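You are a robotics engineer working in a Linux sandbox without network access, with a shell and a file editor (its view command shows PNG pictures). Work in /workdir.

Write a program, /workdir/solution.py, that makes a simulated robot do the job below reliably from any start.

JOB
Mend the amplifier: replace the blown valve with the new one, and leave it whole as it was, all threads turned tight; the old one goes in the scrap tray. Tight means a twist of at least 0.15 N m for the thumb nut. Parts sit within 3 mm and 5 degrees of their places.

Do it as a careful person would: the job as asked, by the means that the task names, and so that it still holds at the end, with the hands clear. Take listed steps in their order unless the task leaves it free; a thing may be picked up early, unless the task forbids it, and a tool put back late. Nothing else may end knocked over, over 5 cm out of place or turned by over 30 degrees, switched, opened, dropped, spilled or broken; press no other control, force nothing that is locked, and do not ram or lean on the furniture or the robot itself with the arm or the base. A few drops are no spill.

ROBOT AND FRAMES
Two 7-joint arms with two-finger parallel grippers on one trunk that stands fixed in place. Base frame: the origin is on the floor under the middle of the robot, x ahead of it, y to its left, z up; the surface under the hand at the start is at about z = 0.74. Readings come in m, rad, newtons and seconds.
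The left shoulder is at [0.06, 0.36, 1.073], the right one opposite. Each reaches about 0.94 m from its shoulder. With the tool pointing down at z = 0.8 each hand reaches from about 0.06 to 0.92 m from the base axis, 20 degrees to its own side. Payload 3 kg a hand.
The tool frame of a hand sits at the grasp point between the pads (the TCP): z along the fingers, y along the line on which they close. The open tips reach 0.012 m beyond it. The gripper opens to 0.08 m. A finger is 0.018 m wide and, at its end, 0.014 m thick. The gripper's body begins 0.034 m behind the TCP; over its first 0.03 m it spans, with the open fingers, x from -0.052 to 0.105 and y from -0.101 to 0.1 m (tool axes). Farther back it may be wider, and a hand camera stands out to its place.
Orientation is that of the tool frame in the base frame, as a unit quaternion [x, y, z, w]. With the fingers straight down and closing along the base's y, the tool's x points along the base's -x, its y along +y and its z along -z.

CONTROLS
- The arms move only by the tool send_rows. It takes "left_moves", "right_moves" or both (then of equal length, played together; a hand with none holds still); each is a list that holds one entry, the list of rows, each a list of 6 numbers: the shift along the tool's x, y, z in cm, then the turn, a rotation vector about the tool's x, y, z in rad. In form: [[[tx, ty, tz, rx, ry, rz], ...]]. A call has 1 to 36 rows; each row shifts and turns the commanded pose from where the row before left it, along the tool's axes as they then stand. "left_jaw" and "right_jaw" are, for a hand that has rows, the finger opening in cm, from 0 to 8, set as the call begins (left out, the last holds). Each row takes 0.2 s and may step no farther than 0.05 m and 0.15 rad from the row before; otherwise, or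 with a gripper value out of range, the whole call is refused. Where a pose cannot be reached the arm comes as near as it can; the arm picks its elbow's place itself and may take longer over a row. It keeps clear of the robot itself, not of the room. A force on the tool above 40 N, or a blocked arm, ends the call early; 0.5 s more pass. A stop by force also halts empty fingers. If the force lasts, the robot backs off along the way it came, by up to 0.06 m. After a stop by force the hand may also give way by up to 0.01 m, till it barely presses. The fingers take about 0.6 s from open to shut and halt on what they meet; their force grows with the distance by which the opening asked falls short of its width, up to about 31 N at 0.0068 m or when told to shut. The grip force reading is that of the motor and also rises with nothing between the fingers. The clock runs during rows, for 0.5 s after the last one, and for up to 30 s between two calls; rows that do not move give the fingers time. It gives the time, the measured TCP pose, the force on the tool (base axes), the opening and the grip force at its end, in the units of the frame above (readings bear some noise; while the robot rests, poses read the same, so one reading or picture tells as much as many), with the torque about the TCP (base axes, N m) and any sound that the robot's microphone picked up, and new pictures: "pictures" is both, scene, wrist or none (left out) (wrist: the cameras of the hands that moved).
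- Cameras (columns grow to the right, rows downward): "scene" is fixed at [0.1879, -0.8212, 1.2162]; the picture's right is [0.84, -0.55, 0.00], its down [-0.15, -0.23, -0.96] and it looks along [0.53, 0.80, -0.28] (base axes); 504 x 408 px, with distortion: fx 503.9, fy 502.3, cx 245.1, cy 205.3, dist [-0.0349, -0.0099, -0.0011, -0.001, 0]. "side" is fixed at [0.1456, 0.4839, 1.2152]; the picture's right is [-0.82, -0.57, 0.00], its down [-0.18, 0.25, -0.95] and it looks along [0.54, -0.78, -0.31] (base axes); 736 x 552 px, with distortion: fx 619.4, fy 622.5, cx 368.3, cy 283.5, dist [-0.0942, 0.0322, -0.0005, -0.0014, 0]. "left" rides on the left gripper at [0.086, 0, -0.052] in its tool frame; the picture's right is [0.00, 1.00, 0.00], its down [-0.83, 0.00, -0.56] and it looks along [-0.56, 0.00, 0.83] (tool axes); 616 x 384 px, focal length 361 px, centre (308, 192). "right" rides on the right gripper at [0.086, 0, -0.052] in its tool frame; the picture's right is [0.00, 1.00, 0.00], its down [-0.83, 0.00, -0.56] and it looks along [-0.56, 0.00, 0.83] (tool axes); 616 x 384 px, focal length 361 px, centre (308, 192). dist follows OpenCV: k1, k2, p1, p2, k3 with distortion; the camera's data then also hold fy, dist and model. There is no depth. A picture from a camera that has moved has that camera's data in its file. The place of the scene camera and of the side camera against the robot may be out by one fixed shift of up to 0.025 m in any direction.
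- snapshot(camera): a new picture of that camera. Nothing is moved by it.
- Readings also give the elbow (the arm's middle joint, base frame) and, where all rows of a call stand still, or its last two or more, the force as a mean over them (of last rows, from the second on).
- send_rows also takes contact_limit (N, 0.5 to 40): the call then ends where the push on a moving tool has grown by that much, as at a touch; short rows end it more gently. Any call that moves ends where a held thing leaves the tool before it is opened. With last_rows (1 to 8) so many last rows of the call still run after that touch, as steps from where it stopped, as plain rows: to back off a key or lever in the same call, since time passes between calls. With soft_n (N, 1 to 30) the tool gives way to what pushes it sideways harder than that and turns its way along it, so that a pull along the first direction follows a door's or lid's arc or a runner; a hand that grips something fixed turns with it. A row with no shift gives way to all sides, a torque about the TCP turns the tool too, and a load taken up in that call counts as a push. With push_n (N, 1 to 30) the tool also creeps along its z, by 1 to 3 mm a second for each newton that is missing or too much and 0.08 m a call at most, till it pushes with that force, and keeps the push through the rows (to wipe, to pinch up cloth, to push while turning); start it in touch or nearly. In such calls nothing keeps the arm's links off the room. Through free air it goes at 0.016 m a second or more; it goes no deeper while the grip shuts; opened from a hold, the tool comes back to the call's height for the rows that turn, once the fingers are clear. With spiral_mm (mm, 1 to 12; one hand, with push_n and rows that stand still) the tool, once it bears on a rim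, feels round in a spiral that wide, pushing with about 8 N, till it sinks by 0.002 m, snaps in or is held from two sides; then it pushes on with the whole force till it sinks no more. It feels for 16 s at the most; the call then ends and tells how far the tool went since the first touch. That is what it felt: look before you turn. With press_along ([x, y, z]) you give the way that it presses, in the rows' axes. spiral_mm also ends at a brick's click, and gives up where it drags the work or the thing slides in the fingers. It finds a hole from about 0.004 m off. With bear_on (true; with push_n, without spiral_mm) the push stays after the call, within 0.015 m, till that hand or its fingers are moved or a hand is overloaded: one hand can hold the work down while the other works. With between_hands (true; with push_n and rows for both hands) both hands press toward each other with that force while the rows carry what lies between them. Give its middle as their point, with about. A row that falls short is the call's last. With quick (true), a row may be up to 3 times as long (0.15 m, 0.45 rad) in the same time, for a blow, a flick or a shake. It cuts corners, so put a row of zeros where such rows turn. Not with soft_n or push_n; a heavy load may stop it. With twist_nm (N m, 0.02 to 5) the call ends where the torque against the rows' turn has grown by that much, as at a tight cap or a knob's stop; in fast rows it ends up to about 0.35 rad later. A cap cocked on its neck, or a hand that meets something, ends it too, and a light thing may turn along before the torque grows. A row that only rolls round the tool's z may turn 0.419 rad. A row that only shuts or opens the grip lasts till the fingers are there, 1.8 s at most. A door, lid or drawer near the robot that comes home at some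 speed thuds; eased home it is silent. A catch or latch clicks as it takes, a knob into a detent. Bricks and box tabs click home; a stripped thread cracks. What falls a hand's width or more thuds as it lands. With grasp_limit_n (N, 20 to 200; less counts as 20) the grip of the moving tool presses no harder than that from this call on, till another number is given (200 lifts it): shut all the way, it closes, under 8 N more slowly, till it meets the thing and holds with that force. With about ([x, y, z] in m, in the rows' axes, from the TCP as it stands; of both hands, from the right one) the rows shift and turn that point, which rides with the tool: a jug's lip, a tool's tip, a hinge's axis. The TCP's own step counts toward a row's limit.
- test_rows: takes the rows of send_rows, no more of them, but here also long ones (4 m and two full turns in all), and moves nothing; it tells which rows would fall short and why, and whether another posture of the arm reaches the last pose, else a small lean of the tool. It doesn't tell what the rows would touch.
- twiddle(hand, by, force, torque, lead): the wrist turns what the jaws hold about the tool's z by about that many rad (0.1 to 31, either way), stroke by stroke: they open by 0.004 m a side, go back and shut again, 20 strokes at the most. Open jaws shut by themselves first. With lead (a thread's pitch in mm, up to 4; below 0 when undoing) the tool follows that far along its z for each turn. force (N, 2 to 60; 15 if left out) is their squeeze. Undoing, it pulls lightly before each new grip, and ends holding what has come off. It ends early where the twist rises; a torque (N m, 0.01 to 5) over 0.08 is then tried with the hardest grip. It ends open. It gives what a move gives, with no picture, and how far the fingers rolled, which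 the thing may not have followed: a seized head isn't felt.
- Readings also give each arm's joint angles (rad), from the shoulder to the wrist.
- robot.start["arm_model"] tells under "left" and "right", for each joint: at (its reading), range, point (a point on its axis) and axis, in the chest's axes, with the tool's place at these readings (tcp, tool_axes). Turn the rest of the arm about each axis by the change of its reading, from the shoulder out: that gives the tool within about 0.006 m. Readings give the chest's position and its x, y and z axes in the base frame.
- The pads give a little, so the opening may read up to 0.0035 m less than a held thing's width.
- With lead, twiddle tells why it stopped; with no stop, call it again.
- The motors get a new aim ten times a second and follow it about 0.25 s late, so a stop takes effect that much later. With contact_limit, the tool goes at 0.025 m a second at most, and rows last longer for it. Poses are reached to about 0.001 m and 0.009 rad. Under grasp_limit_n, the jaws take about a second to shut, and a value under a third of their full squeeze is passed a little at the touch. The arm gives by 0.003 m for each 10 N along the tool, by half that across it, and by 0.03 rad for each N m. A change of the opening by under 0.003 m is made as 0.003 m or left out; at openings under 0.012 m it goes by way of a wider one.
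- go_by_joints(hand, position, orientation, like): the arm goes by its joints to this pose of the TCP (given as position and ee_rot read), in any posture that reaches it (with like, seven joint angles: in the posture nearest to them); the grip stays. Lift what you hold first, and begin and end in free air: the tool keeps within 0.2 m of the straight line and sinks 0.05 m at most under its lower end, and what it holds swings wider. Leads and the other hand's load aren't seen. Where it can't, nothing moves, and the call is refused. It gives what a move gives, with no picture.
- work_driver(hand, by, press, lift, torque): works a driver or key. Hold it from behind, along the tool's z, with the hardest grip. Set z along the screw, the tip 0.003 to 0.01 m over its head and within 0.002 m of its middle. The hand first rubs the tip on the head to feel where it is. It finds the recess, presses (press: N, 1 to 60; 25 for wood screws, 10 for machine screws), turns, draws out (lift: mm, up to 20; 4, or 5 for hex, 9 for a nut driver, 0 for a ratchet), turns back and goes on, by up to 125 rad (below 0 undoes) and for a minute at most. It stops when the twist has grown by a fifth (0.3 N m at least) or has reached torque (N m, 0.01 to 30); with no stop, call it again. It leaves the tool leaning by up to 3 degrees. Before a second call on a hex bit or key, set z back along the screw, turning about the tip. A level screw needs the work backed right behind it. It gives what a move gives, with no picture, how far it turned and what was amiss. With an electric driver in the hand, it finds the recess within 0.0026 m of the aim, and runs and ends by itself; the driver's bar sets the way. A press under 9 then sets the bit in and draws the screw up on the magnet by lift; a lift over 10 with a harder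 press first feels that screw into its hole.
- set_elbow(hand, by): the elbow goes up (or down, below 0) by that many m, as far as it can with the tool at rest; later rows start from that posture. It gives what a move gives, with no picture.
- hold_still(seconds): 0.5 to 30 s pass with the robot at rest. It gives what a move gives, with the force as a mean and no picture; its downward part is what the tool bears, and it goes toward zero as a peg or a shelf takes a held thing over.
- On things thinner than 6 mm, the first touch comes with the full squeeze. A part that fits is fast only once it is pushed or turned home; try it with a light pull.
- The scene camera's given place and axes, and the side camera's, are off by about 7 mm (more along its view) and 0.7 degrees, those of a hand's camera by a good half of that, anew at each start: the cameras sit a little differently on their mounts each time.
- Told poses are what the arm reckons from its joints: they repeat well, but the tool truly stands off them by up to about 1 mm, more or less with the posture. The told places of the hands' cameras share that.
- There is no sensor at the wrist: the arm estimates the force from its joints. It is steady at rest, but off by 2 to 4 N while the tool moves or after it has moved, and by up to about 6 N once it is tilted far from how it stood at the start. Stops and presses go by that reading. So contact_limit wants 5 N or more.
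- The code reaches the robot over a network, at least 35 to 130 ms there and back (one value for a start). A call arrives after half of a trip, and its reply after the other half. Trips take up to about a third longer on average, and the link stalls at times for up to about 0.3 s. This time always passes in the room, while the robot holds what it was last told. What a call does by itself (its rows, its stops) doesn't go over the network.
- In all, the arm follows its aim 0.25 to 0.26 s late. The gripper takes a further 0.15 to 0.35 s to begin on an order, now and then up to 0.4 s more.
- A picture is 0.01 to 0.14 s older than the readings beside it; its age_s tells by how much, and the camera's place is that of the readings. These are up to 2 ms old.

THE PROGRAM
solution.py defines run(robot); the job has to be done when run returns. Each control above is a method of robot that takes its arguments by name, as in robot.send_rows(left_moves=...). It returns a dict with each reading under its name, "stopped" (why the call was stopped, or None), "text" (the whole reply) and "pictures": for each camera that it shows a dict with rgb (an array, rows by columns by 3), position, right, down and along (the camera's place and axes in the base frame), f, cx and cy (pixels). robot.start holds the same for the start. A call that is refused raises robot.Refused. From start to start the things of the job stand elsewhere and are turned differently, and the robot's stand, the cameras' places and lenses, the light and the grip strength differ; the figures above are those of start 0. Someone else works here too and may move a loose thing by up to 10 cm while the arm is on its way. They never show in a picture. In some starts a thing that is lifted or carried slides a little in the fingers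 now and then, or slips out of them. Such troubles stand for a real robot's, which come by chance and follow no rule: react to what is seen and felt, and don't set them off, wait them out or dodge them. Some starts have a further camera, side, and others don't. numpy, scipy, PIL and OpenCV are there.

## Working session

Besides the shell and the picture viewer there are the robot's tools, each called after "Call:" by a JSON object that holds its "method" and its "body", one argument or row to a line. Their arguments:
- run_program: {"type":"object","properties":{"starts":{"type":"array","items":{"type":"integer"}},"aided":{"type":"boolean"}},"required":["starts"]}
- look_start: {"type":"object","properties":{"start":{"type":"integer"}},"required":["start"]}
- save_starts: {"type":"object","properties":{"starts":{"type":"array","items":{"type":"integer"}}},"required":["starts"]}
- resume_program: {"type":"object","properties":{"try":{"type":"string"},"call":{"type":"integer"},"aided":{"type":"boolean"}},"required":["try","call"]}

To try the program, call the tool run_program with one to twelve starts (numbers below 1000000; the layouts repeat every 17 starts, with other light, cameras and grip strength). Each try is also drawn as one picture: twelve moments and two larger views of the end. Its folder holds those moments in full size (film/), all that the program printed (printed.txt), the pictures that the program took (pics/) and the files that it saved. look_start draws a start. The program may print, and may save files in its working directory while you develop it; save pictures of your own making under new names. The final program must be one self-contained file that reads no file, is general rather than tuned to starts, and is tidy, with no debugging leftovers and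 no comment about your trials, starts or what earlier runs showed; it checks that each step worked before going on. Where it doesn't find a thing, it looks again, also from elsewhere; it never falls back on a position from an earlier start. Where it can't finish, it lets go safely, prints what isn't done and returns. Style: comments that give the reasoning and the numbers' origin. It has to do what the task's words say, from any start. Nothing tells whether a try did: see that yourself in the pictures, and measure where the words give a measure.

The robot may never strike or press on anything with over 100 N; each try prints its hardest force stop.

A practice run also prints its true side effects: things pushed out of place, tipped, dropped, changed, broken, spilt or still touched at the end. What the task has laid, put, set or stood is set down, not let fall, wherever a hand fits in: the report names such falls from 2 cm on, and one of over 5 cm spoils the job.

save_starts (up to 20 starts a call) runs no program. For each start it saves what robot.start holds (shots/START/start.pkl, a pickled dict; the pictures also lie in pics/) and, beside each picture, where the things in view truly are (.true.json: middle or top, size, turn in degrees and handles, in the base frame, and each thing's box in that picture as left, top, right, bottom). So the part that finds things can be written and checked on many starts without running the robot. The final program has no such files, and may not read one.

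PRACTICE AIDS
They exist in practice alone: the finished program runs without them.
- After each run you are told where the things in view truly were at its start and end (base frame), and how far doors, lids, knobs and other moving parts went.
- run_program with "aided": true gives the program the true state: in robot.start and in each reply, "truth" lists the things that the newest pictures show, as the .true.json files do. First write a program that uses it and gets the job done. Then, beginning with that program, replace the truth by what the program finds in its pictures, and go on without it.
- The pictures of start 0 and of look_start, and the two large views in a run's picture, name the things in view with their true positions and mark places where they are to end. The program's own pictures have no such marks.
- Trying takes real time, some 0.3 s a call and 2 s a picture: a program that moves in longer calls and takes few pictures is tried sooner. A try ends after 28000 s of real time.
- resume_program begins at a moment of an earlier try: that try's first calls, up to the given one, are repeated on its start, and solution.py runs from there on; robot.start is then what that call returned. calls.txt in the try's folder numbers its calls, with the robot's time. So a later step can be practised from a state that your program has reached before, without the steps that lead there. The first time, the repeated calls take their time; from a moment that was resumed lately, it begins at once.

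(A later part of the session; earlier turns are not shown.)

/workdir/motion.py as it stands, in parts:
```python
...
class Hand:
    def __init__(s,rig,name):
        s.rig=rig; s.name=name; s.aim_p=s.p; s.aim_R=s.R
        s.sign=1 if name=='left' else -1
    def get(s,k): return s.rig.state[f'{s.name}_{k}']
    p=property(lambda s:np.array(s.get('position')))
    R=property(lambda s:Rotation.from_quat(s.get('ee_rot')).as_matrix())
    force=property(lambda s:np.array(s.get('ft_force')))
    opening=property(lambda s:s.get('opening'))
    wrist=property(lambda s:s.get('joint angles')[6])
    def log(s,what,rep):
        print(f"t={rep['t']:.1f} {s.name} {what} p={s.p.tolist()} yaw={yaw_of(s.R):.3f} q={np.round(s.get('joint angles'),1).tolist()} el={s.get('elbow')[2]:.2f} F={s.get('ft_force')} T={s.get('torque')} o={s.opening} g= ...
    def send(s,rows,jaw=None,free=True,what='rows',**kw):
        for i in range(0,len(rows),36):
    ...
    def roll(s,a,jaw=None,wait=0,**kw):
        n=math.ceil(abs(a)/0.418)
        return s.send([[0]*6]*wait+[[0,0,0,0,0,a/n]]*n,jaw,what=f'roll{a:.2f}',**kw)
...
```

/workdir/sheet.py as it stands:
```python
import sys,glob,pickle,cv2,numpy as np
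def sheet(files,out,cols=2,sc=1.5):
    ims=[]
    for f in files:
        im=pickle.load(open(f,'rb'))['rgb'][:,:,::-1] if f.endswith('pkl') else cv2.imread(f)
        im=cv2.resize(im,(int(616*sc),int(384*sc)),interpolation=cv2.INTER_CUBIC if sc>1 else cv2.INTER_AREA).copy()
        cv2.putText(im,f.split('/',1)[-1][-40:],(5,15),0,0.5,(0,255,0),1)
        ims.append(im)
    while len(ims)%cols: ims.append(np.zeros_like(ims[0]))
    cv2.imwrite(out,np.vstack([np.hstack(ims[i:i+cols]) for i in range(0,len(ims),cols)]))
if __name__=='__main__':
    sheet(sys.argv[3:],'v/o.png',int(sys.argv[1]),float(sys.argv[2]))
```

```bash
cd /workdir; cat > vision.py <<'E'
import math
import numpy as np, cv2
from scipy.optimize import least_squares
from scipy.spatial.transform import Rotation
BENCH=0.74
UP=np.array([0.,0,1])
def turn(v): return Rotation.from_rotvec(v).as_matrix()
def rz(a): return turn([0,0,a])
def wrap(a,period=2*math.pi): return (a+period/2)%period-period/2
def at(xy,z): return np.array([xy[0],xy[1],z],float)
def ramp(x,a,b): return np.clip((x-a)/(b-a),0,1).astype(np.float32)

class Pose:
    def __init__(s,p,R=np.eye(3)): s.p,s.R=np.array(p,float),R
    def __call__(s,P): return s.p+np.asarray(P)@s.R.T
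    def __matmul__(s,o): return Pose(s(o.p),s.R@o.R)
    def inv(s): return Pose(-s.R.T@s.p,s.R.T)
    def nudged(s,d): return s@Pose(d[:3],turn(d[3:]))
    yaw=property(lambda s:math.atan2(-s.R[0,1],s.R[1,1]))

class View:
    def __init__(s,pic,tool,mount=np.zeros(6)):
        s.rgb=pic['rgb'].astype(np.float32); s.tool=tool
        s.told=Pose(pic['position'],np.array([pic['right'],pic['down'],pic['along']]).T)
        s.f=pic['f']; s.c=np.array([pic['cx'],pic['cy']])
        s.set_mount(mount)
        lg=np.log(cv2.GaussianBlur(s.rgb,(0,0),1)+3)
        s.rg=lg[...,0]-lg[...,1]; s.gb=lg[...,1]-lg[...,2]; s.light=np.exp(lg[...,1])
        s.clear=np.ones(s.rg.shape,np.float32); s.clear[300:]=0
    def set_mount(s,m): s.cam=s.told.nudged(m)
    def project(s,P):
        q=(np.asarray(P)-s.cam.p)@s.cam.R
        return s.c+s.f*q[...,:2]/np.maximum(q[...,2:],1e-3)
    def on_plane(s,uv,z):
        d=s.cam.R@np.append((uv-s.c)/s.f,1)
        return s.cam.p+d*(z-s.cam.p[2])/d[2]
    def sample(s,im,uv):
        uv=np.atleast_2d(uv).astype(np.float32)
        out=cv2.remap(im,uv[...,0],uv[...,1],cv2.INTER_LINEAR)
        return out[:,0] if uv.ndim==2 else out

def circle(r,z,centre=(0,0),n=40):
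    a=np.arange(n)*2*math.pi/n; out=np.stack([np.cos(a),np.sin(a),0*a],1)
    return at(centre,z)+r*out,out
def outline(P,out): return P,np.cross(UP,out)
def cylinder(r,z0,z1,eye,n=40):
    top,out=circle(r,z1,n=n); facing=((eye-top)*out).sum(1)>0
    top[facing,2]=z0
    return outline(top,out)
def join(*parts): return tuple(np.vstack(x) for x in zip(*parts))
def nut_edges(eye): return join(cylinder(0.0123,0,0.014,eye,60),outline(*circle(0.0032,0.014,n=16)))

def edge_points(view,P,T,reach):
    uv=view.project(P); t=view.project(P+1e-4*T)-uv; t/=np.linalg.norm(t,axis=1,keepdims=True)+1e-12
    n=t[:,::-1]*[1,-1]
    s=np.arange(-reach-1.5,reach+1.6,0.5)
    line=uv[:,None]+s[:,None]*n[:,None]
    prof=sum(view.sample(view.rgb,line+a*t[:,None]) for a in(-1,0,1))/3
    g=np.linalg.norm(prof[:,4:]-prof[:,:-4],axis=2); s=s[2:-2]
    a,b,c=g[:,:-2],g[:,1:-1],g[:,2:]
    k=np.argmax(b*(b>=a)*(b>c)*np.exp(-0.5*(s[1:-1]/reach)**2),1); i=np.arange(len(k))
    a,b,c=a[i,k],b[i,k],c[i,k]
    off=s[1:-1][k]+0.25*np.clip((a-c)/np.minimum(a-2*b+c,-1e-6),-1,1)
    seen=np.minimum(view.sample(view.clear,line[:,0]),view.sample(view.clear,line[:,-1]))>0.99
    return uv+off[:,None]*n,n,seen*(b>=a)*(b>c)*ramp(b,3,20),seen

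def fit(view,edges,pose,play,reaches=(8,5,3,2)):
    play=np.array(play,float); free=play>0; x=np.zeros(free.sum()); start=pose
    def posed(x):
        d=np.zeros(6); d[free]=x*play[free]; return start.nudged(d)
    for reach in reaches:
        P,T=edges(pose.inv()(view.cam.p))
        uv,n,w,seen=edge_points(view,pose(P),T@pose.R.T,reach)
        miss=lambda x:((view.project(posed(x)(P))-uv)*n).sum(1)
        for _ in range(4):
            e=miss(x); J=np.stack([(miss(x+1e-3*d)-e)*1e3 for d in np.eye(len(x))],1)
            W=w/(1+(e/(0.3*reach))**2)
            x=x-np.linalg.solve(J.T*W@J+np.eye(len(x)),J.T*W@e+x)
        pose=posed(x)
    e=miss(x)
    pose.support=(w*(abs(e)<1.2)).sum()/max(seen.sum(),0.5*len(P))
    pose.dbg=(view.project(pose(P)),uv,w,e)
    return pose

def brass(v): return ramp(v.gb-0.5*v.rg,0.3,0.5)
def candidates(view,colour,shape,z,centre,radius,yaws=(0,),res=0.002,count=4):
    half=radius+max(np.abs(shape(None)))+0.01
    ax=np.arange(-round(half/res),round(half/res)+1)*res
    X,Y=np.meshgrid(ax+centre[0],ax+centre[1],indexing='ij')
    uv=view.project(np.stack([X,Y,np.full_like(X,z)],-1))
    top=view.sample(colour*view.clear,uv)
    k=round((half-radius)/res); kx,ky=np.meshgrid(*[np.arange(-k,k+1)*res]*2,indexing='ij')
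    scores=[]
    for yaw in yaws:
        d=shape((kx*math.cos(yaw)+ky*math.sin(yaw),ky*math.cos(yaw)-kx*math.sin(yaw)))
        inside,rim=d<0,(d>0.003)&(d<0.01)
        scores.append(cv2.filter2D(top,-1,(inside/inside.sum()-rim/rim.sum()).astype(np.float32),borderType=cv2.BORDER_CONSTANT))
    best,which=np.max(scores,0),np.argmax(scores,0)
    best[np.hypot(X-centre[0],Y-centre[1])>radius]=0
    for _ in range(count):
        i=np.unravel_index(best.argmax(),best.shape)
        if best[i]<0.3: return
        yield X[i],Y[i],yaws[which[i]],best[i]
        best[np.hypot(X-X[i],Y-Y[i])<0.015]=0
def nut_shape(q): return (0.0125,) if q is None else np.hypot(*q)-0.0125
def find_nuts(view,z,centre,radius):
    out=[]
    for x,y,_,sc in candidates(view,brass(view),nut_shape,z+0.007,centre,radius,count=8):
        p=fit(view,nut_edges,Pose([x,y,z]),[.01,.01,0,0,0,0]); p.score=sc; out.append(p)
    return out
E
cat > dev.py <<'E'
import pickle,glob,cv2,numpy as np
from vision import *
def load(f,mount=np.zeros(6)):
    p=pickle.load(open(f,'rb')); v=View(p,Pose(p['tcp'],p['R']),mount); v.truth=p.get('truth') or []; v.name=f; v.opening=p.get('opening'); v.hand=p.get('hand'); return v
def tr(v,name): return [t for t in v.truth if t['name']==name]
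def crop(v,pose,size=240,pad=12,text=''):
    m,uv,w,e=pose.dbg
    ok=(m[:,0]>0)&(m[:,0]<616)&(m[:,1]>0)&(m[:,1]<384)
    if not ok.any(): return np.zeros((size,size,3),np.uint8)
    c=(m[ok].min(0)+m[ok].max(0))/2; r=(m[ok].max(0)-m[ok].min(0)).max()/2+pad; k=size/2/r
    M=np.array([[k,0,size/2-k*c[0]],[0,k,size/2-k*c[1]]])
    im=cv2.warpAffine(v.rgb.astype(np.uint8)[:,:,::-1],M,(size,size),flags=cv2.INTER_CUBIC).copy()
    for q,u,ww,ee in zip(m,uv,w,e):
        cv2.circle(im,tuple(np.round(np.clip(M@[*q,1],-1e4,1e4)).astype(int)),1,(0,255,0) if ww>0.3 and abs(ee)<1.2 else (0,0,255),-1)
    cv2.putText(im,text,(2,12),0,0.42,(255,255,0),1)
    return im
def grid(ims,cols,out='v/o.png'):
    ims=list(ims)
    while len(ims)%cols: ims.append(np.zeros_like(ims[0]))
    cv2.imwrite(out,np.vstack([np.hstack(ims[i:i+cols]) for i in range(0,len(ims),cols)]))
E
cat > t_cal.py <<'E'
from dev import *
ims=[]
np.set_printoptions(precision=2,suppress=True,linewidth=200)
for s in range(1,13):
    V=[load(f) for f in sorted(glob.glob(f'runs/012_start{s}/p*cal.pkl'))]
    c=np.array(tr(V[0],'valve cage')[0]['centre'])
    N=np.array([[c[0],c[1]+d,0.929] for d in(-.101,.101)])
    mount=np.zeros(6)
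    for it in range(2):
        obs=[]
        for v in V:
            v.set_mount(mount)
            for i in range(2):
                f=find_nuts(v,0.915,N[i],0.03)
                if f and f[0].support>0.5: obs.append((v,i,v.project(f[0]([0,0,.014]))))
                if f and it and s in(1,3,9,11): ims.append(crop(v,f[0],200,text=f'{s} {f[0].score:.2f} {f[0].support:.2f}'))
        def res(x):
            r=[]
            for v,i,uv in obs:
                v.set_mount(x[:6]); r+=list((v.project(at(x[6+2*i:],0.929))-uv)/0.4)
            return np.r_[r,x[:3]/0.003,x[3:6]/0.006]
        x=least_squares(res,np.r_[mount,N[:,:2].ravel()],x_scale=0.001).x; mount=x[:6]
    print(s,V[0].hand,len(obs),'rms px',np.sqrt(np.mean(res(x)[:-6]**2)).round(2)*0.4,'t',x[:3]*1e3,'r',np.degrees(x[3:6]),'nut err',(x[6:]-N[:,:2].ravel())*1e3)
grid(ims,8)
E
python3 t_cal.py
```

```text
1 left 8 rms px 1.04 t [-1.39 -0.5  -6.15] r [ 0.6  -0.17 -0.11] nut err [ 0.79 -1.15  0.65  0.83]
2 left 8 rms px 0.596 t [-0.8  -0.68 -1.26] r [ 0.04  0.05 -0.17] nut err [ 0.76 -0.76 -0.07  0.25]
3 right 8 rms px 0.4 t [ 1.17 -4.73 -0.31] r [-0.04 -0.22 -0.31] nut err [-0.26 -1.15 -0.11  0.21]
4 right 8 rms px 0.17200000000000001 t [-1.79  1.89 10.11] r [-0.26  0.14  0.14] nut err [0.64 1.29 0.91 1.52]
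5 left 8 rms px 0.664 t [ 0.1  -2.35 -8.2 ] r [ 0.26 -0.7   0.16] nut err [-0.29 -0.37  1.51  0.79]
6 left 8 rms px 0.296 t [-3.63 -3.56 -1.19] r [ 0.15 -0.13 -0.22] nut err [0.54 0.23 1.02 0.83]
7 right 8 rms px 2.1 t [-1.06 -1.14 -8.68] r [ 0.72  0.63 -0.4 ] nut err [ 0.27 -5.26 -1.33  0.42]
8 right 8 rms px 0.528 t [-0.72  0.79 -6.14] r [-0.19 -0.33  0.03] nut err [-0.55 -0.66 -0.26  0.11]
9 right 8 rms px 2.192 t [-2.83  5.33 -2.1 ] r [ 0.93  0.91 -0.3 ] nut err [ 0.56 -5.64 -1.    1.77]
10 left 8 rms px 2.156 t [ 1.74  6.85 -6.14] r [ 0.24  0.24 -0.26] nut err [ 1.01 -3.14 -0.58  1.93]
11 right 7 rms px 0.124 t [-2.78 -3.74 -0.19] r [ 0.34 -0.05 -0.2 ] nut err [ 0.92 -0.38  1.57  0.25]
12 left 7 rms px 2.472 t [-0.41  4.78 -1.93] r [ 1.15  0.69 -0.02] nut err [ 0.99 -4.62 -1.15  1.69]
```

View /workdir/v/o.png

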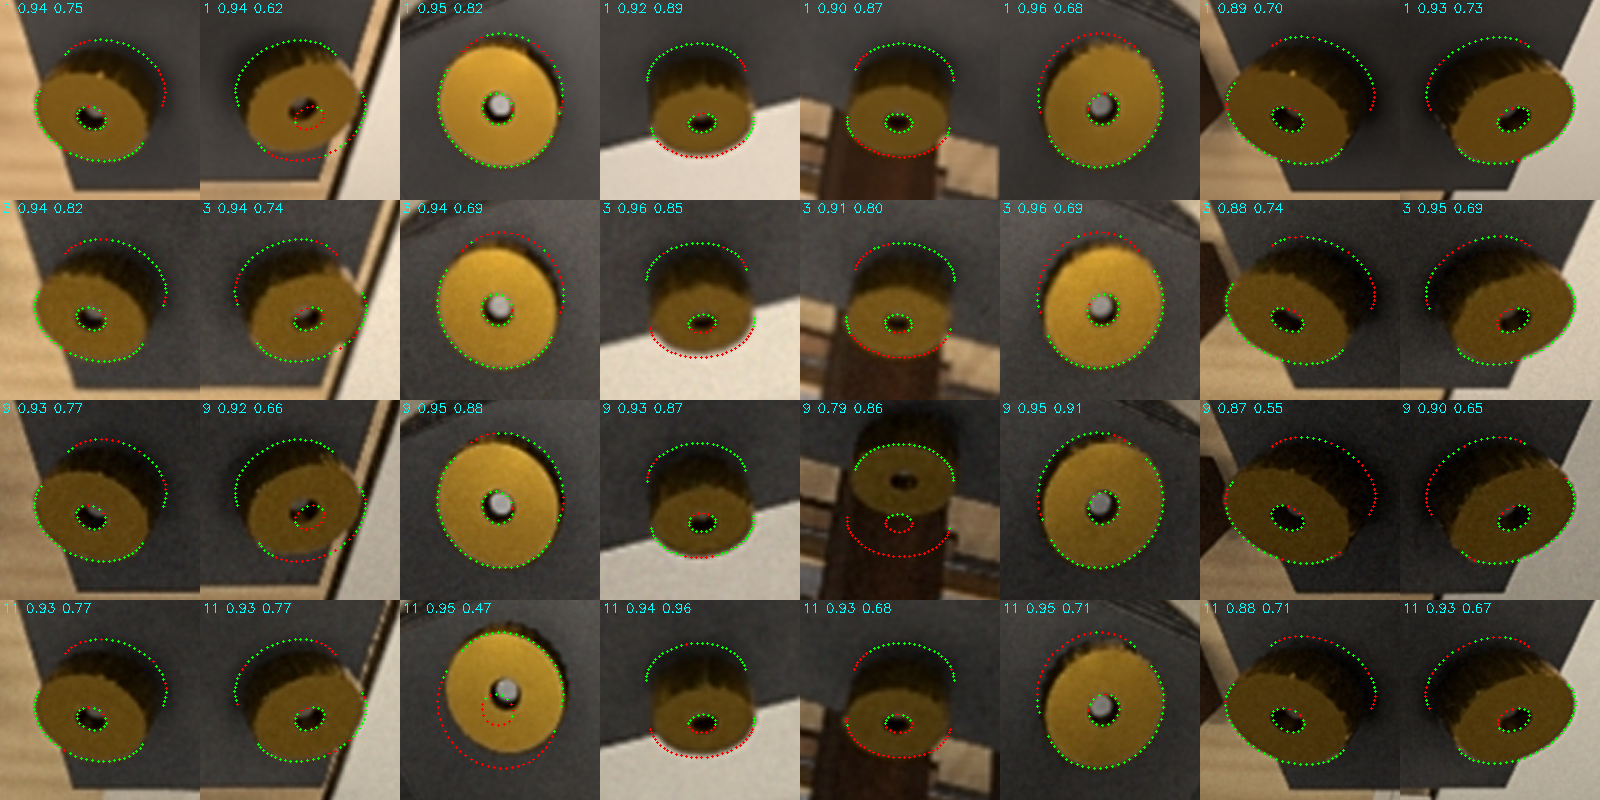

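```bash
cd /workdir; python3 - <<'E'
s=open('vision.py').read()
a=s.index('def circle(r,z'); b=s.index('def edge_points')
s=s[:a]+'''def outline(width,length,r=0.0,centre=(0,0),step=0.001):
    """Points round a rectangle with corners of radius r (a circle if r is half its sides), anticlockwise."""
    pts=[]
    for k,(sx,sy) in enumerate(((1,1),(-1,1),(-1,-1),(1,-1))):
        a=(k+np.linspace(0,1,16))*math.pi/2
        pts+=list(np.stack([sx*(width/2-r)+r*np.cos(a),sy*(length/2-r)+r*np.sin(a)],1))
    pts=np.array(pts+pts[:1]); s=np.r_[0,np.cumsum(np.linalg.norm(np.diff(pts,axis=0),axis=1))]
    t=(np.arange(n:=4*round(s[-1]/step/4))+0.5)*s[-1]/n
    return np.stack([np.interp(t,s,pts[:,0]),np.interp(t,s,pts[:,1])],1)+centre
def circle(d,centre=(0,0),step=0.001): return outline(d,d,d/2,centre,step)
class Face:
    def __init__(s,height,colour,period,res,*loops):
        s.height,s.colour,s.period,s.res,s.loops=height,colour,period,res,loops
        xy=np.vstack(loops); t=np.vstack([np.roll(l,-1,0)-np.roll(l,1,0) for l in loops])
        s.P=np.c_[xy,np.full(len(xy),height)]; s.T=np.c_[t/np.linalg.norm(t,axis=1,keepdims=True),np.zeros(len(t))]
        s.radius=np.linalg.norm(xy,axis=1).max()
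    def edges(s,eye): return s.P,s.T
    def kernels(s,yaw):
        k=math.ceil(s.radius/s.res)+1; R=rz(yaw)[:2,:2]
        inside=np.zeros((2*k+1,2*k+1),np.float32); cos,sin=inside.copy(),inside.copy()
        cv2.fillPoly(inside,[np.round((l@R.T/s.res+k)[:,::-1]).astype(np.int32) for l in s.loops],1)
        ij=tuple(np.round(s.P[:,:2]@R.T/s.res+k).astype(int).T); a=2*(np.arctan2(s.T[:,1],s.T[:,0])+yaw)
        np.add.at(cos,ij,-np.cos(a)/len(a)); np.add.at(sin,ij,-np.sin(a)/len(a))
        return inside/inside.sum(),cos,sin

'''+s[b:]
a=s.index('def brass')
s=s[:a]+'''def brass(v): return ramp(v.gb-0.5*v.rg,0.25,0.45)
def red(v): return ramp(v.rg-v.gb,0.1,0.3)
def dark(v): return ramp(v.light,150,100)*ramp(v.rg+v.gb,0.6,0.4)
def orange(v): return ramp(v.rg,0.15,0.27)*ramp(v.rg,0.65,0.55)*ramp(v.gb,0.8,0.6)
NUT=Face(0.014,brass,0,0.001,circle(0.0246),circle(0.0064))
PLATE=Face(0.125,dark,math.pi,0.002,outline(0.066,0.236,step=0.003),circle(0.007,(0,0.101),0.002),circle(0.007,(0,-0.101),0.002))
RETAINER=Face(0.008,red,math.pi,0.0015,outline(0.034,0.132,step=0.002),circle(0.023,(0,0.045),0.002),circle(0.023,(0,-0.045),0.002),circle(0.007,step=0.002))
TRAY=Face(0.035,red,math.pi,0.002,outline(0.13,0.11,0.012,step=0.003))
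HOLDER=Face(0.022,orange,math.pi/2,0.0015,outline(0.07,0.07,0.002,step=0.002))
def search(view,face,foot,centre,radius,count=4):
    n=round((radius+face.radius)/face.res)+3; ax=np.arange(-n,n+1)*face.res
    X,Y=np.meshgrid(ax+centre[0],ax+centre[1],indexing='ij')
    uv=view.project(np.stack([X,Y,np.full_like(X,foot+face.height)],-1))
    seen=cv2.erode(view.sample(view.clear,uv),np.ones((3,3)))
    top=cv2.GaussianBlur(view.sample(view.rgb,uv),(0,0),0.8)
    gx,gy=cv2.Sobel(top,-1,0,1)/4,cv2.Sobel(top,-1,1,0)/4
    xx,yy,xy=(gx*gx).sum(2),(gy*gy).sum(2),(gx*gy).sum(2)
    w=seen/(xx+yy+14**2)
    maps=view.sample(face.colour(view),uv)*seen,(xx-yy)*w,2*xy*w
    yaws=np.arange(0,face.period,1.5*face.res/face.radius) if face.period else [0]
    best=np.zeros_like(seen); which=np.zeros_like(seen)
    for yaw in yaws:
        colour,a,b=(cv2.filter2D(m,-1,k,borderType=cv2.BORDER_CONSTANT) for m,k in zip(maps,face.kernels(yaw)))
        score=colour*(a+b); which[score>best]=yaw; best=np.maximum(best,score)
    best[np.hypot(X-centre[0],Y-centre[1])>radius]=0
    found=[]
    for _ in range(count):
        i=np.unravel_index(best.argmax(),best.shape)
        if best[i]<0.15: break
        pose=fit(view,face.edges,Pose([X[i],Y[i],foot],rz(float(which[i]))),[.01,.01,0,0,0,0.1*bool(face.period)],(5,3,2))
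        pose.score=best[i]; found.append(pose)
        best[np.hypot(X-X[i],Y-Y[i])<face.radius]=0
    return found
def find_nuts(view,z,centre,radius): return search(view,NUT,z,centre,radius)
'''
open('vision.py','w').write(s)
E
python3 t_cal.py
```

```text
1 left 8 rms px 0.46399999999999997 t [-2.69 -0.49 -4.57] r [0.51 0.16 0.2 ] nut err [ 0.4  -0.28  0.92 -0.11]
2 left 8 rms px 0.18400000000000002 t [-1.4  -0.59 -1.52] r [0.02 0.22 0.05] nut err [ 0.29 -0.73  0.1   0.1 ]
3 right 8 rms px 0.21200000000000002 t [ 0.55 -4.84  0.82] r [-0.1  -0.07 -0.26] nut err [-0.31 -0.62 -0.14 -0.46]
4 right 8 rms px 0.168 t [-1.54  1.61  9.05] r [-0.31  0.08  0.33] nut err [0.19 0.82 1.07 2.05]
5 left 8 rms px 0.21600000000000003 t [-1.15 -2.07 -7.7 ] r [ 0.28 -0.4   0.4 ] nut err [-0.58 -0.07  1.61  0.34]
6 left 8 rms px 0.148 t [-3.5  -4.3  -1.05] r [-0.05 -0.19 -0.08] nut err [0.23 0.16 1.1  0.68]
7 right 8 rms px 0.17600000000000002 t [ 1.31 -4.28 -3.77] r [-0.41  0.26 -0.2 ] nut err [-0.35 -1.32 -0.41 -1.55]
8 right 8 rms px 0.1 t [-1.65  1.07 -5.45] r [-0.17 -0.09  0.35] nut err [-0.89 -0.13  0.06 -0.43]
9 right 8 rms px 0.20400000000000001 t [-0.74  2.08  2.6 ] r [-0.22  0.58 -0.04] nut err [-0.1  -1.7  -0.16 -0.4 ]
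10 left 8 rms px 0.256 t [ 3.02  3.37 -2.16] r [-0.95  0.1   0.03] nut err [0.28 0.46 0.25 0.18]
11 right 8 rms px 0.11599999999999999 t [-3.39 -4.58 -0.75] r [0.2  0.03 0.03] nut err [-0.01 -0.95  1.63  0.44]
12 left 8 rms px 0.20400000000000001 t [1.89 1.49 2.54] r [-0.02  0.29  0.34] nut err [ 0.25 -0.84 -0.1  -0.2 ]
```

View /workdir/v/o.png

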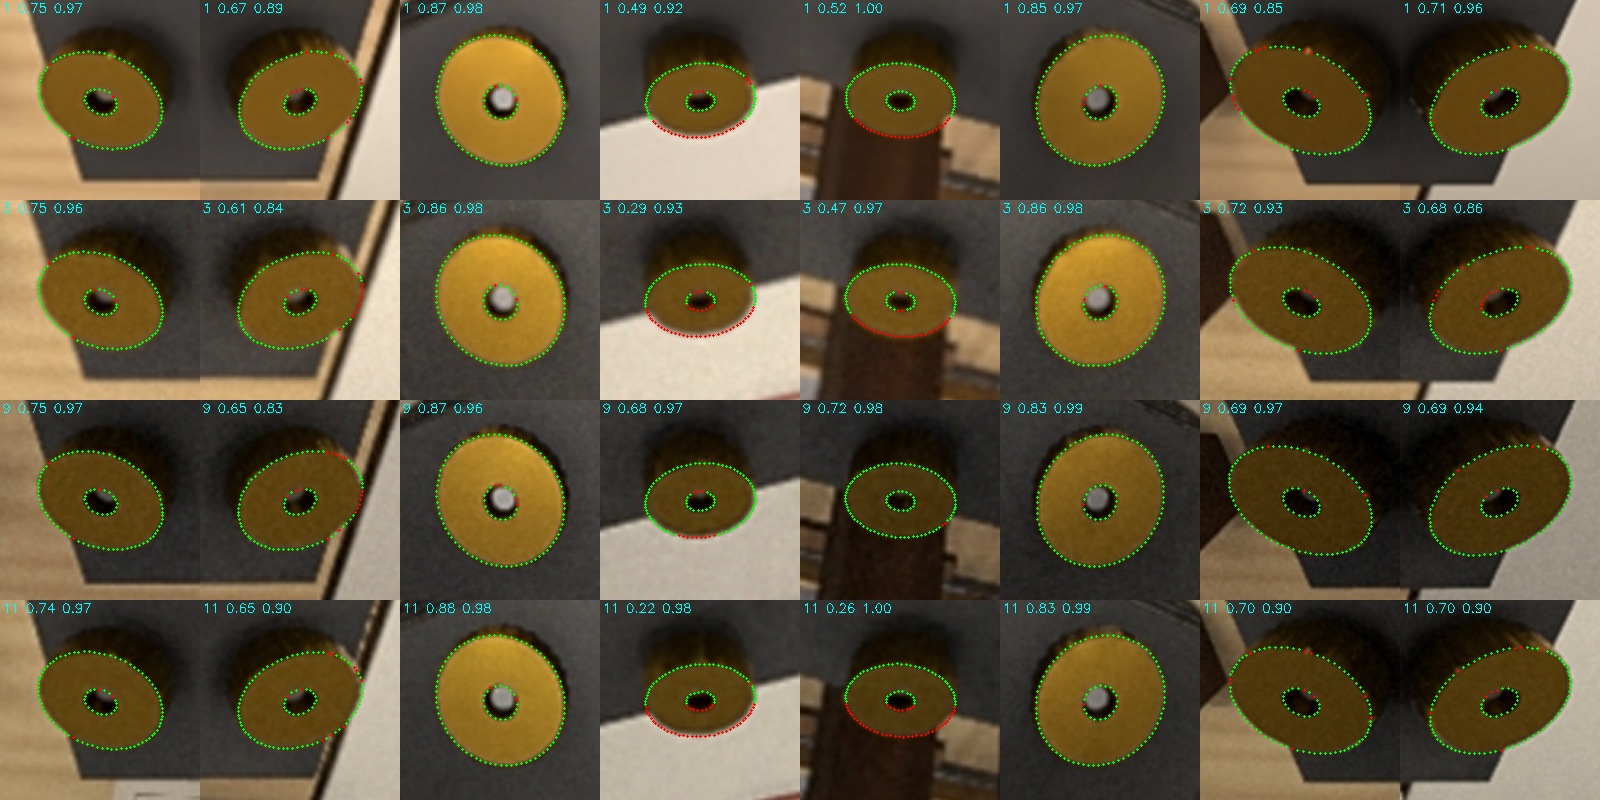

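```bash
cd /workdir; cat > t_faces.py <<'E'
from dev import *
import time
np.set_printoptions(precision=1,suppress=True,linewidth=200)
ims=[]
for s in range(1,13):
    V=[load(f) for f in sorted(glob.glob(f'runs/012_start{s}/p*survey.pkl'))]
    out=f'{s}'
    for name,face,foot in (('valve cage',PLATE,0.79),('scrap tray',TRAY,0.74),('valve holder',HOLDER,0.74)):
        T=[t for v in V for t in tr(v,name)][0]; t0=time.time()
        F=sorted([(p.score,p,v) for v in V for p in search(v,face,foot,v.on_plane(np.array([308,150]),foot+face.height),0.35)],key=lambda x:-x[0])
        bad=[f for f in F if np.linalg.norm(f[1].p[:2]-T['centre'][:2])>0.02]
        if not F: out+=' | none'; continue
        sc,p,v=F[0]
        out+=f" | {sc:.2f} {p.support:.2f} e={(p.p[:2]-T['centre'][:2])*1e3} {np.degrees(wrap(p.yaw-np.radians(T['yaw']+90),face.period)):.1f} bad {bad[0][0] if bad else 0:.2f} {time.time()-t0:.1f}s"
        if s in(1,3,9,11): ims.append(crop(v,p,400,text=f'{s}'))
    print(out)
for f,foot in(('005_start0/p008_right_open',0.88),('007_start0/p000_right_nonut',0.88),('007_start0/p001_right_ret',0.88),('007_start0/p002_right_ret',0.88)):
    p=pickle.load(open(f'runs/{f}.pkl','rb')); v=View(p,None)
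    F=search(v,RETAINER,foot,(0.706,-0.195),0.05)
    if F: print(F[0].score,F[0].support,F[0].p*1e3); ims.append(crop(v,F[0],400))
grid(ims,4)
E
python3 t_faces.py
```

```text
Traceback (most recent call last):
  File "/workdir/t_faces.py", line 9, in <module>
    T=[t for v in V for t in tr(v,name)][0]; t0=time.time()
      ~~~~~~~~~~~~~~~~~~~~~~~~~~~~~~~~~~^^^
IndexError: list index out of range
```

View /workdir/v/o.png

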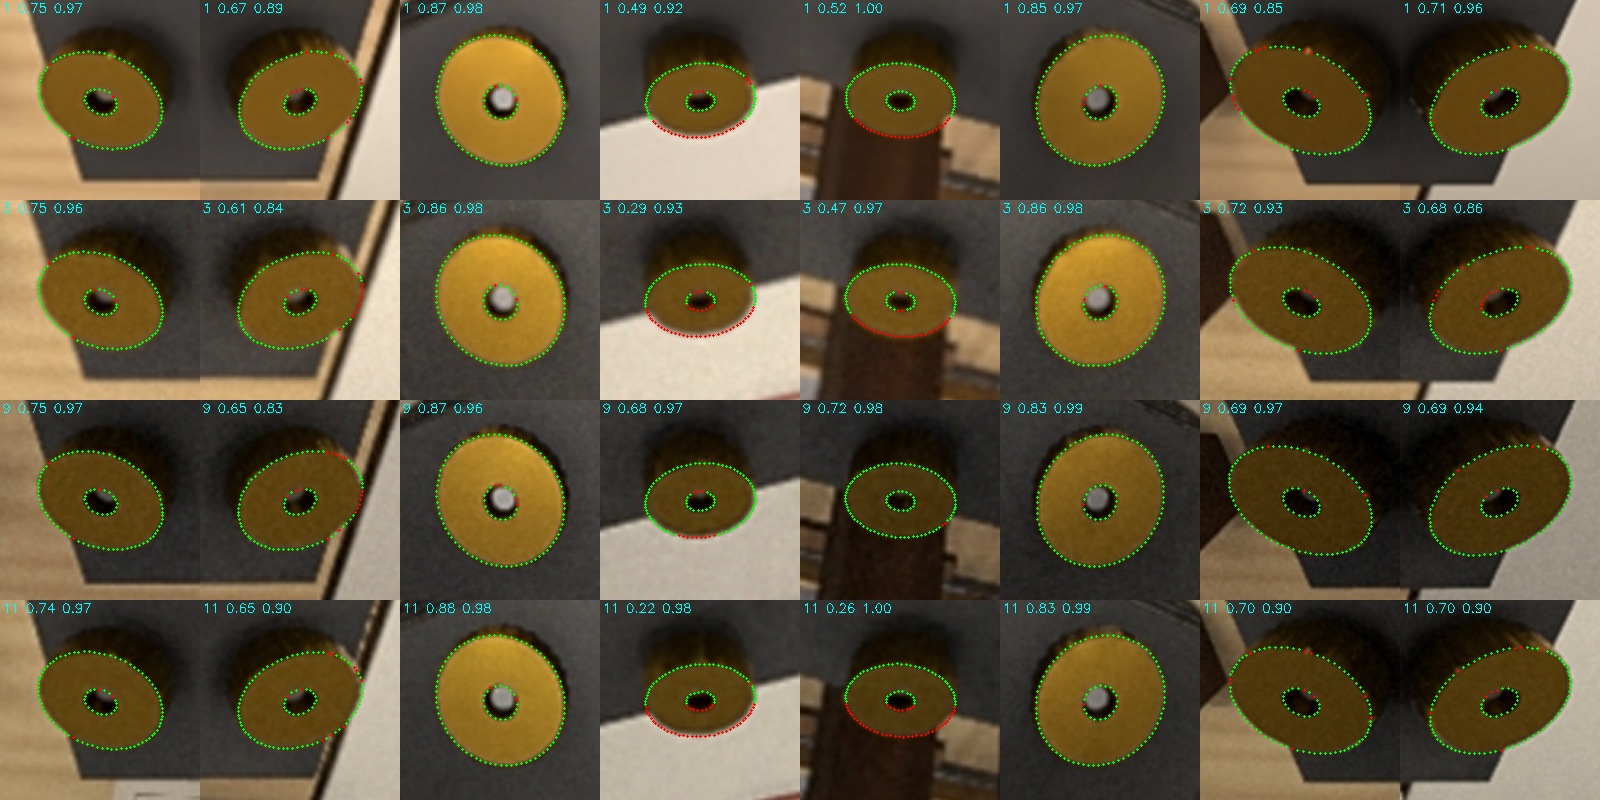

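```bash
cd /workdir; python3 - <<'E'
s=open('t_faces.py').read()
s=s.replace("T=[t for v in V for t in tr(v,name)][0]","T=[t for f in sorted(glob.glob(f'runs/012_start{s}/p00*_[lr]*.pkl')) for t in pickle.load(open(f,'rb'))['truth'] if t['name']==name][0]")
s=s.replace("p*survey.pkl","p*survey*.pkl")
open('t_faces.py','w').write(s)
E
time python3 t_faces.py
```

```text
1 | 0.45 0.66 e=[ 4.6 17.1] -0.1 bad 0.40 9.8s | 0.87 0.81 e=[5.3 3.6] 0.9 bad 0.18 9.8s | 0.62 0.84 e=[7.  2.7] -0.3 bad 0.52 3.5s
2 | 0.50 0.86 e=[1.  0.1] 0.2 bad 0.35 9.6s | 0.84 0.60 e=[-0.9 -1.3] 0.6 bad 0.26 10.1s | 0.49 0.96 e=[ 3.1 -0.5] -0.9 bad 0.34 3.5s
3 | 0.33 0.50 e=[-82.8   2. ] -1.4 bad 0.33 9.5s | 0.89 0.89 e=[ 2.1 -2.2] -0.5 bad 0.00 10.0s | 0.49 0.87 e=[ 3.2 -2.3] -0.4 bad 0.45 3.6s
4 | 0.47 0.82 e=[-3.6  0.1] 0.1 bad 0.37 9.9s | 0.86 0.90 e=[-7.8  2.7] -0.7 bad 0.00 10.4s | 0.47 0.91 e=[-4.3  1.5] 0.0 bad 0.42 3.7s
5 | 0.41 0.60 e=[ -2.9 -22. ] 0.1 bad 0.41 10.0s | 0.88 0.68 e=[6.3 6.3] 0.6 bad 0.51 10.1s | 0.57 0.85 e=[-5.1  1.8] 0.1 bad 0.52 3.6s
6 | 0.46 0.75 e=[ 3.6 18.1] -0.6 bad 0.27 10.0s | 0.87 0.91 e=[1.3 5.4] 0.0 bad 0.00 10.0s | 0.57 0.93 e=[-0.8 -4.9] -0.6 bad 0.48 3.6s
7 | 0.51 0.86 e=[ 0.  -3.7] -0.2 bad 0.27 9.8s | 0.90 0.99 e=[-2.4 -5.3] 0.1 bad 0.00 9.8s | 0.56 0.96 e=[ 1.7 -3.3] 0.2 bad 0.51 3.5s
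8 | 0.45 0.86 e=[-5.5  3.3] 0.2 bad 0.31 9.6s | 0.82 0.88 e=[-6.1 -3.1] -0.1 bad 0.00 9.7s | 0.57 0.94 e=[0.8 1.3] -0.1 bad 0.43 3.5s
9 | 0.55 0.88 e=[-5.3 -5.1] 0.1 bad 0.23 9.4s | 0.88 0.84 e=[-4.6 -6. ] 0.0 bad 0.24 9.5s | 0.50 0.90 e=[-4.8 -7.1] 0.0 bad 0.45 3.4s
10 | 0.46 0.67 e=[  4.4 -15.7] 0.1 bad 0.42 9.3s | 0.91 0.96 e=[ 4.1 -2.2] 0.0 bad 0.00 9.4s | 0.58 0.95 e=[ 3.4 -1.9] 0.0 bad 0.38 3.4s
11 | 0.55 0.65 e=[7.9 1.3] -0.5 bad 0.32 9.3s | 0.90 0.94 e=[8.5 2.7] -0.5 bad 0.46 9.3s | 0.53 0.53 e=[-132.   352.8] 2.9 bad 0.53 3.4s
12 | 0.43 0.72 e=[ -7.7 -20.4] 0.7 bad 0.43 9.1s | 0.86 0.86 e=[-1.5 -5.9] -0.0 bad 0.50 9.3s | 0.52 0.65 e=[-118.6  335.5] -8.8 bad 0.52 3.3s
0.59079784 0.6809734768337674 [ 705.8 -189.5  880. ]
0.5727215 0.6917033119807168 [ 706.  -190.2  880. ]
0.3737337 0.4688191241528614 [ 701.3 -196.6  880. ]
real	4m37.096s
user	4m37.170s
sys	0m0.376s
```

View /workdir/v/o.png

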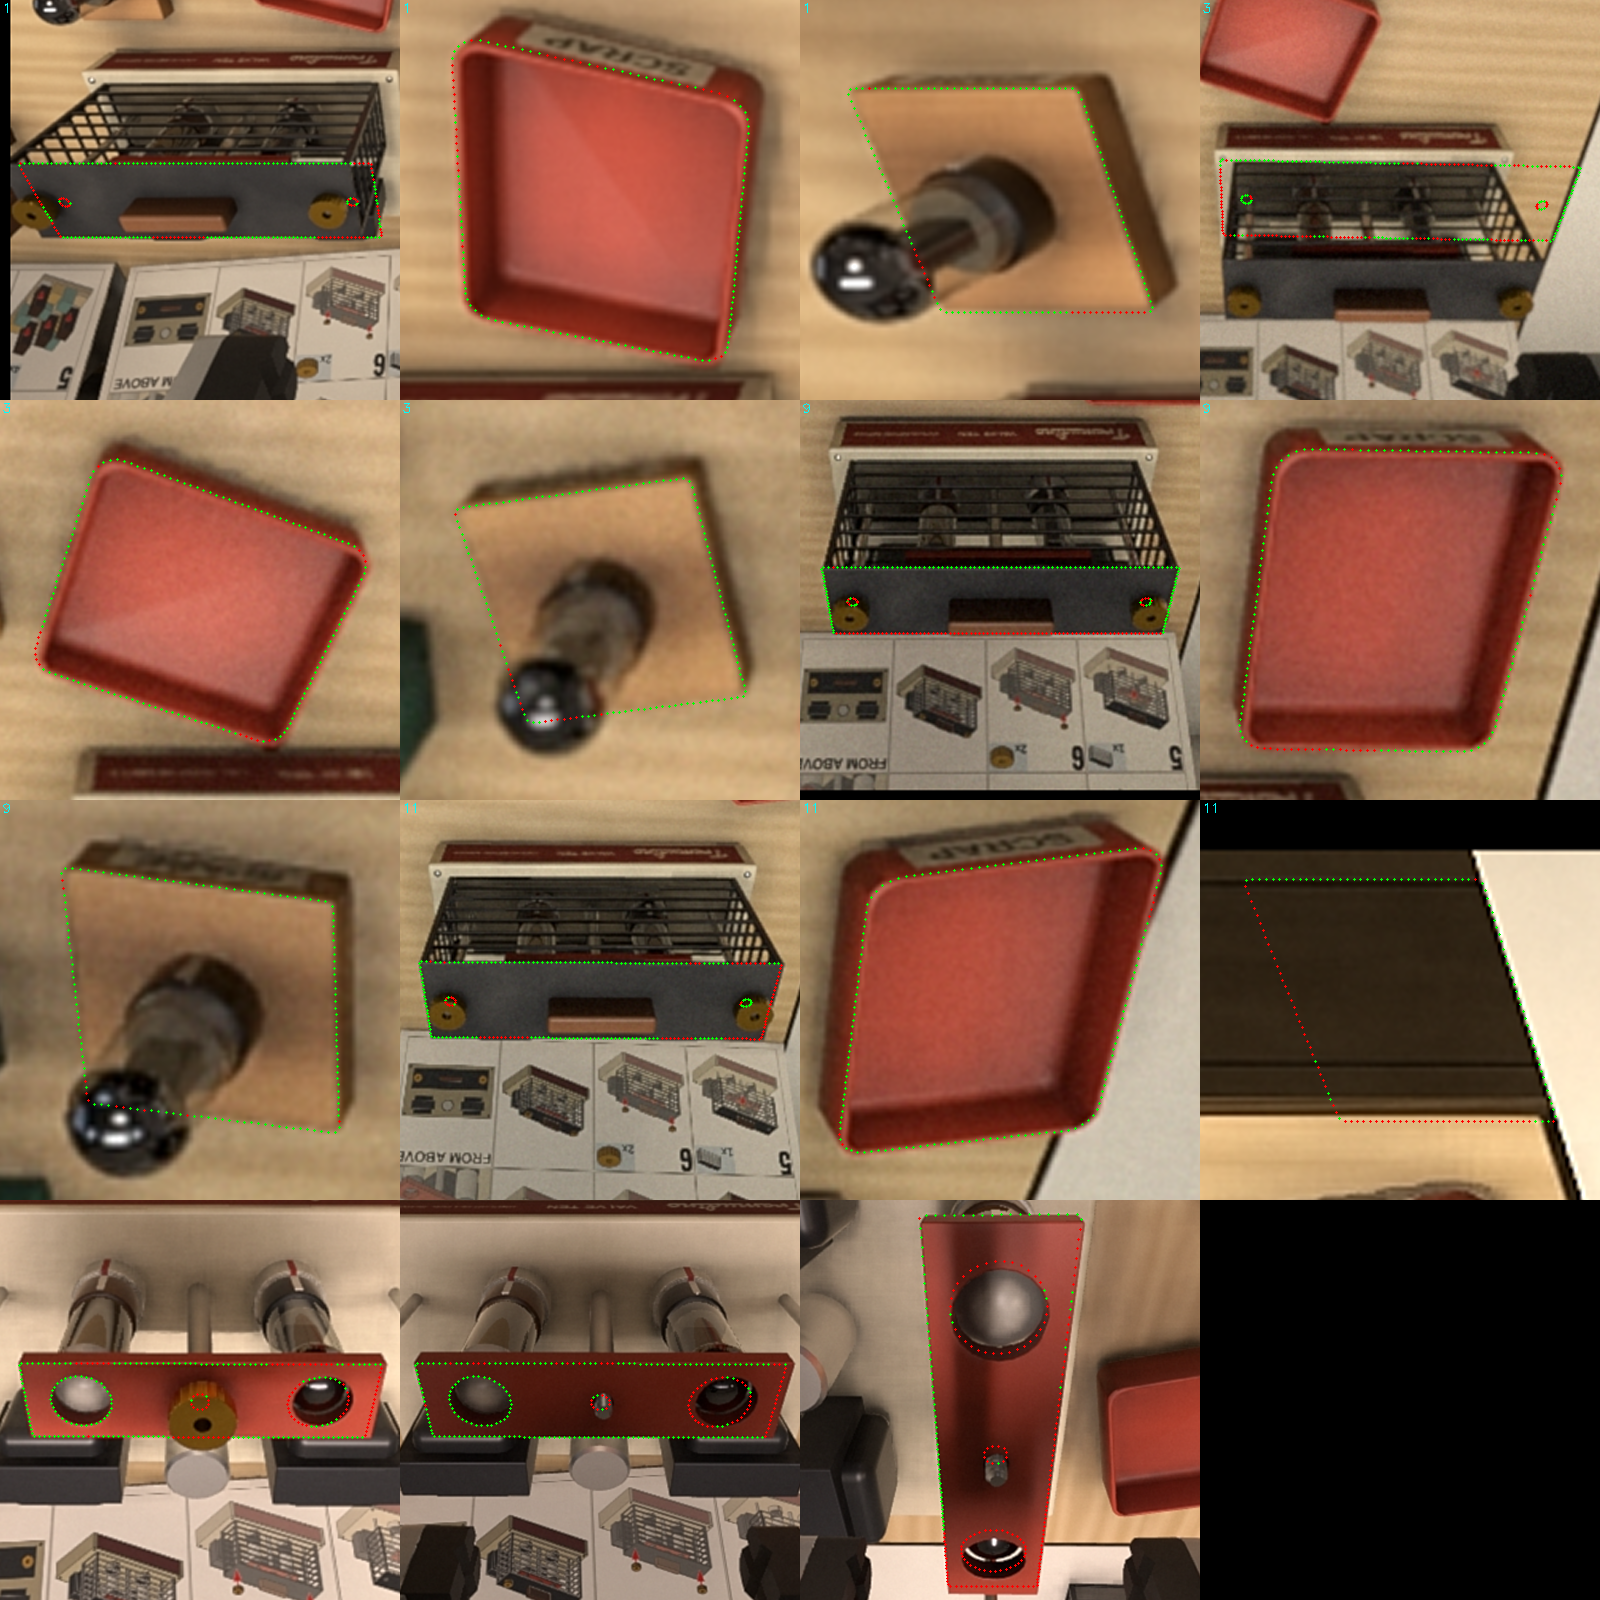

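```bash
cd /workdir; ls runs/014_start0/*.pkl | head -12; python3 sheet.py 2 1.4 runs/014_start0/p00[2-7]*.pkl
```

```text
runs/014_start0/p000_right_tray.pkl
runs/014_start0/p001_right_tray.pkl
runs/014_start0/p002_right_spare.pkl
runs/014_start0/p003_right_held.pkl
runs/014_start0/p004_right_held.pkl
runs/014_start0/p005_right_held.pkl
runs/014_start0/p006_right_in.pkl
runs/014_start0/p007_right_in.pkl
runs/014_start0/p008_scene_in.pkl
runs/014_start0/p009_right_held.pkl
runs/014_start0/p010_right_in.pkl
runs/014_start0/p011_right_in.pkl
```

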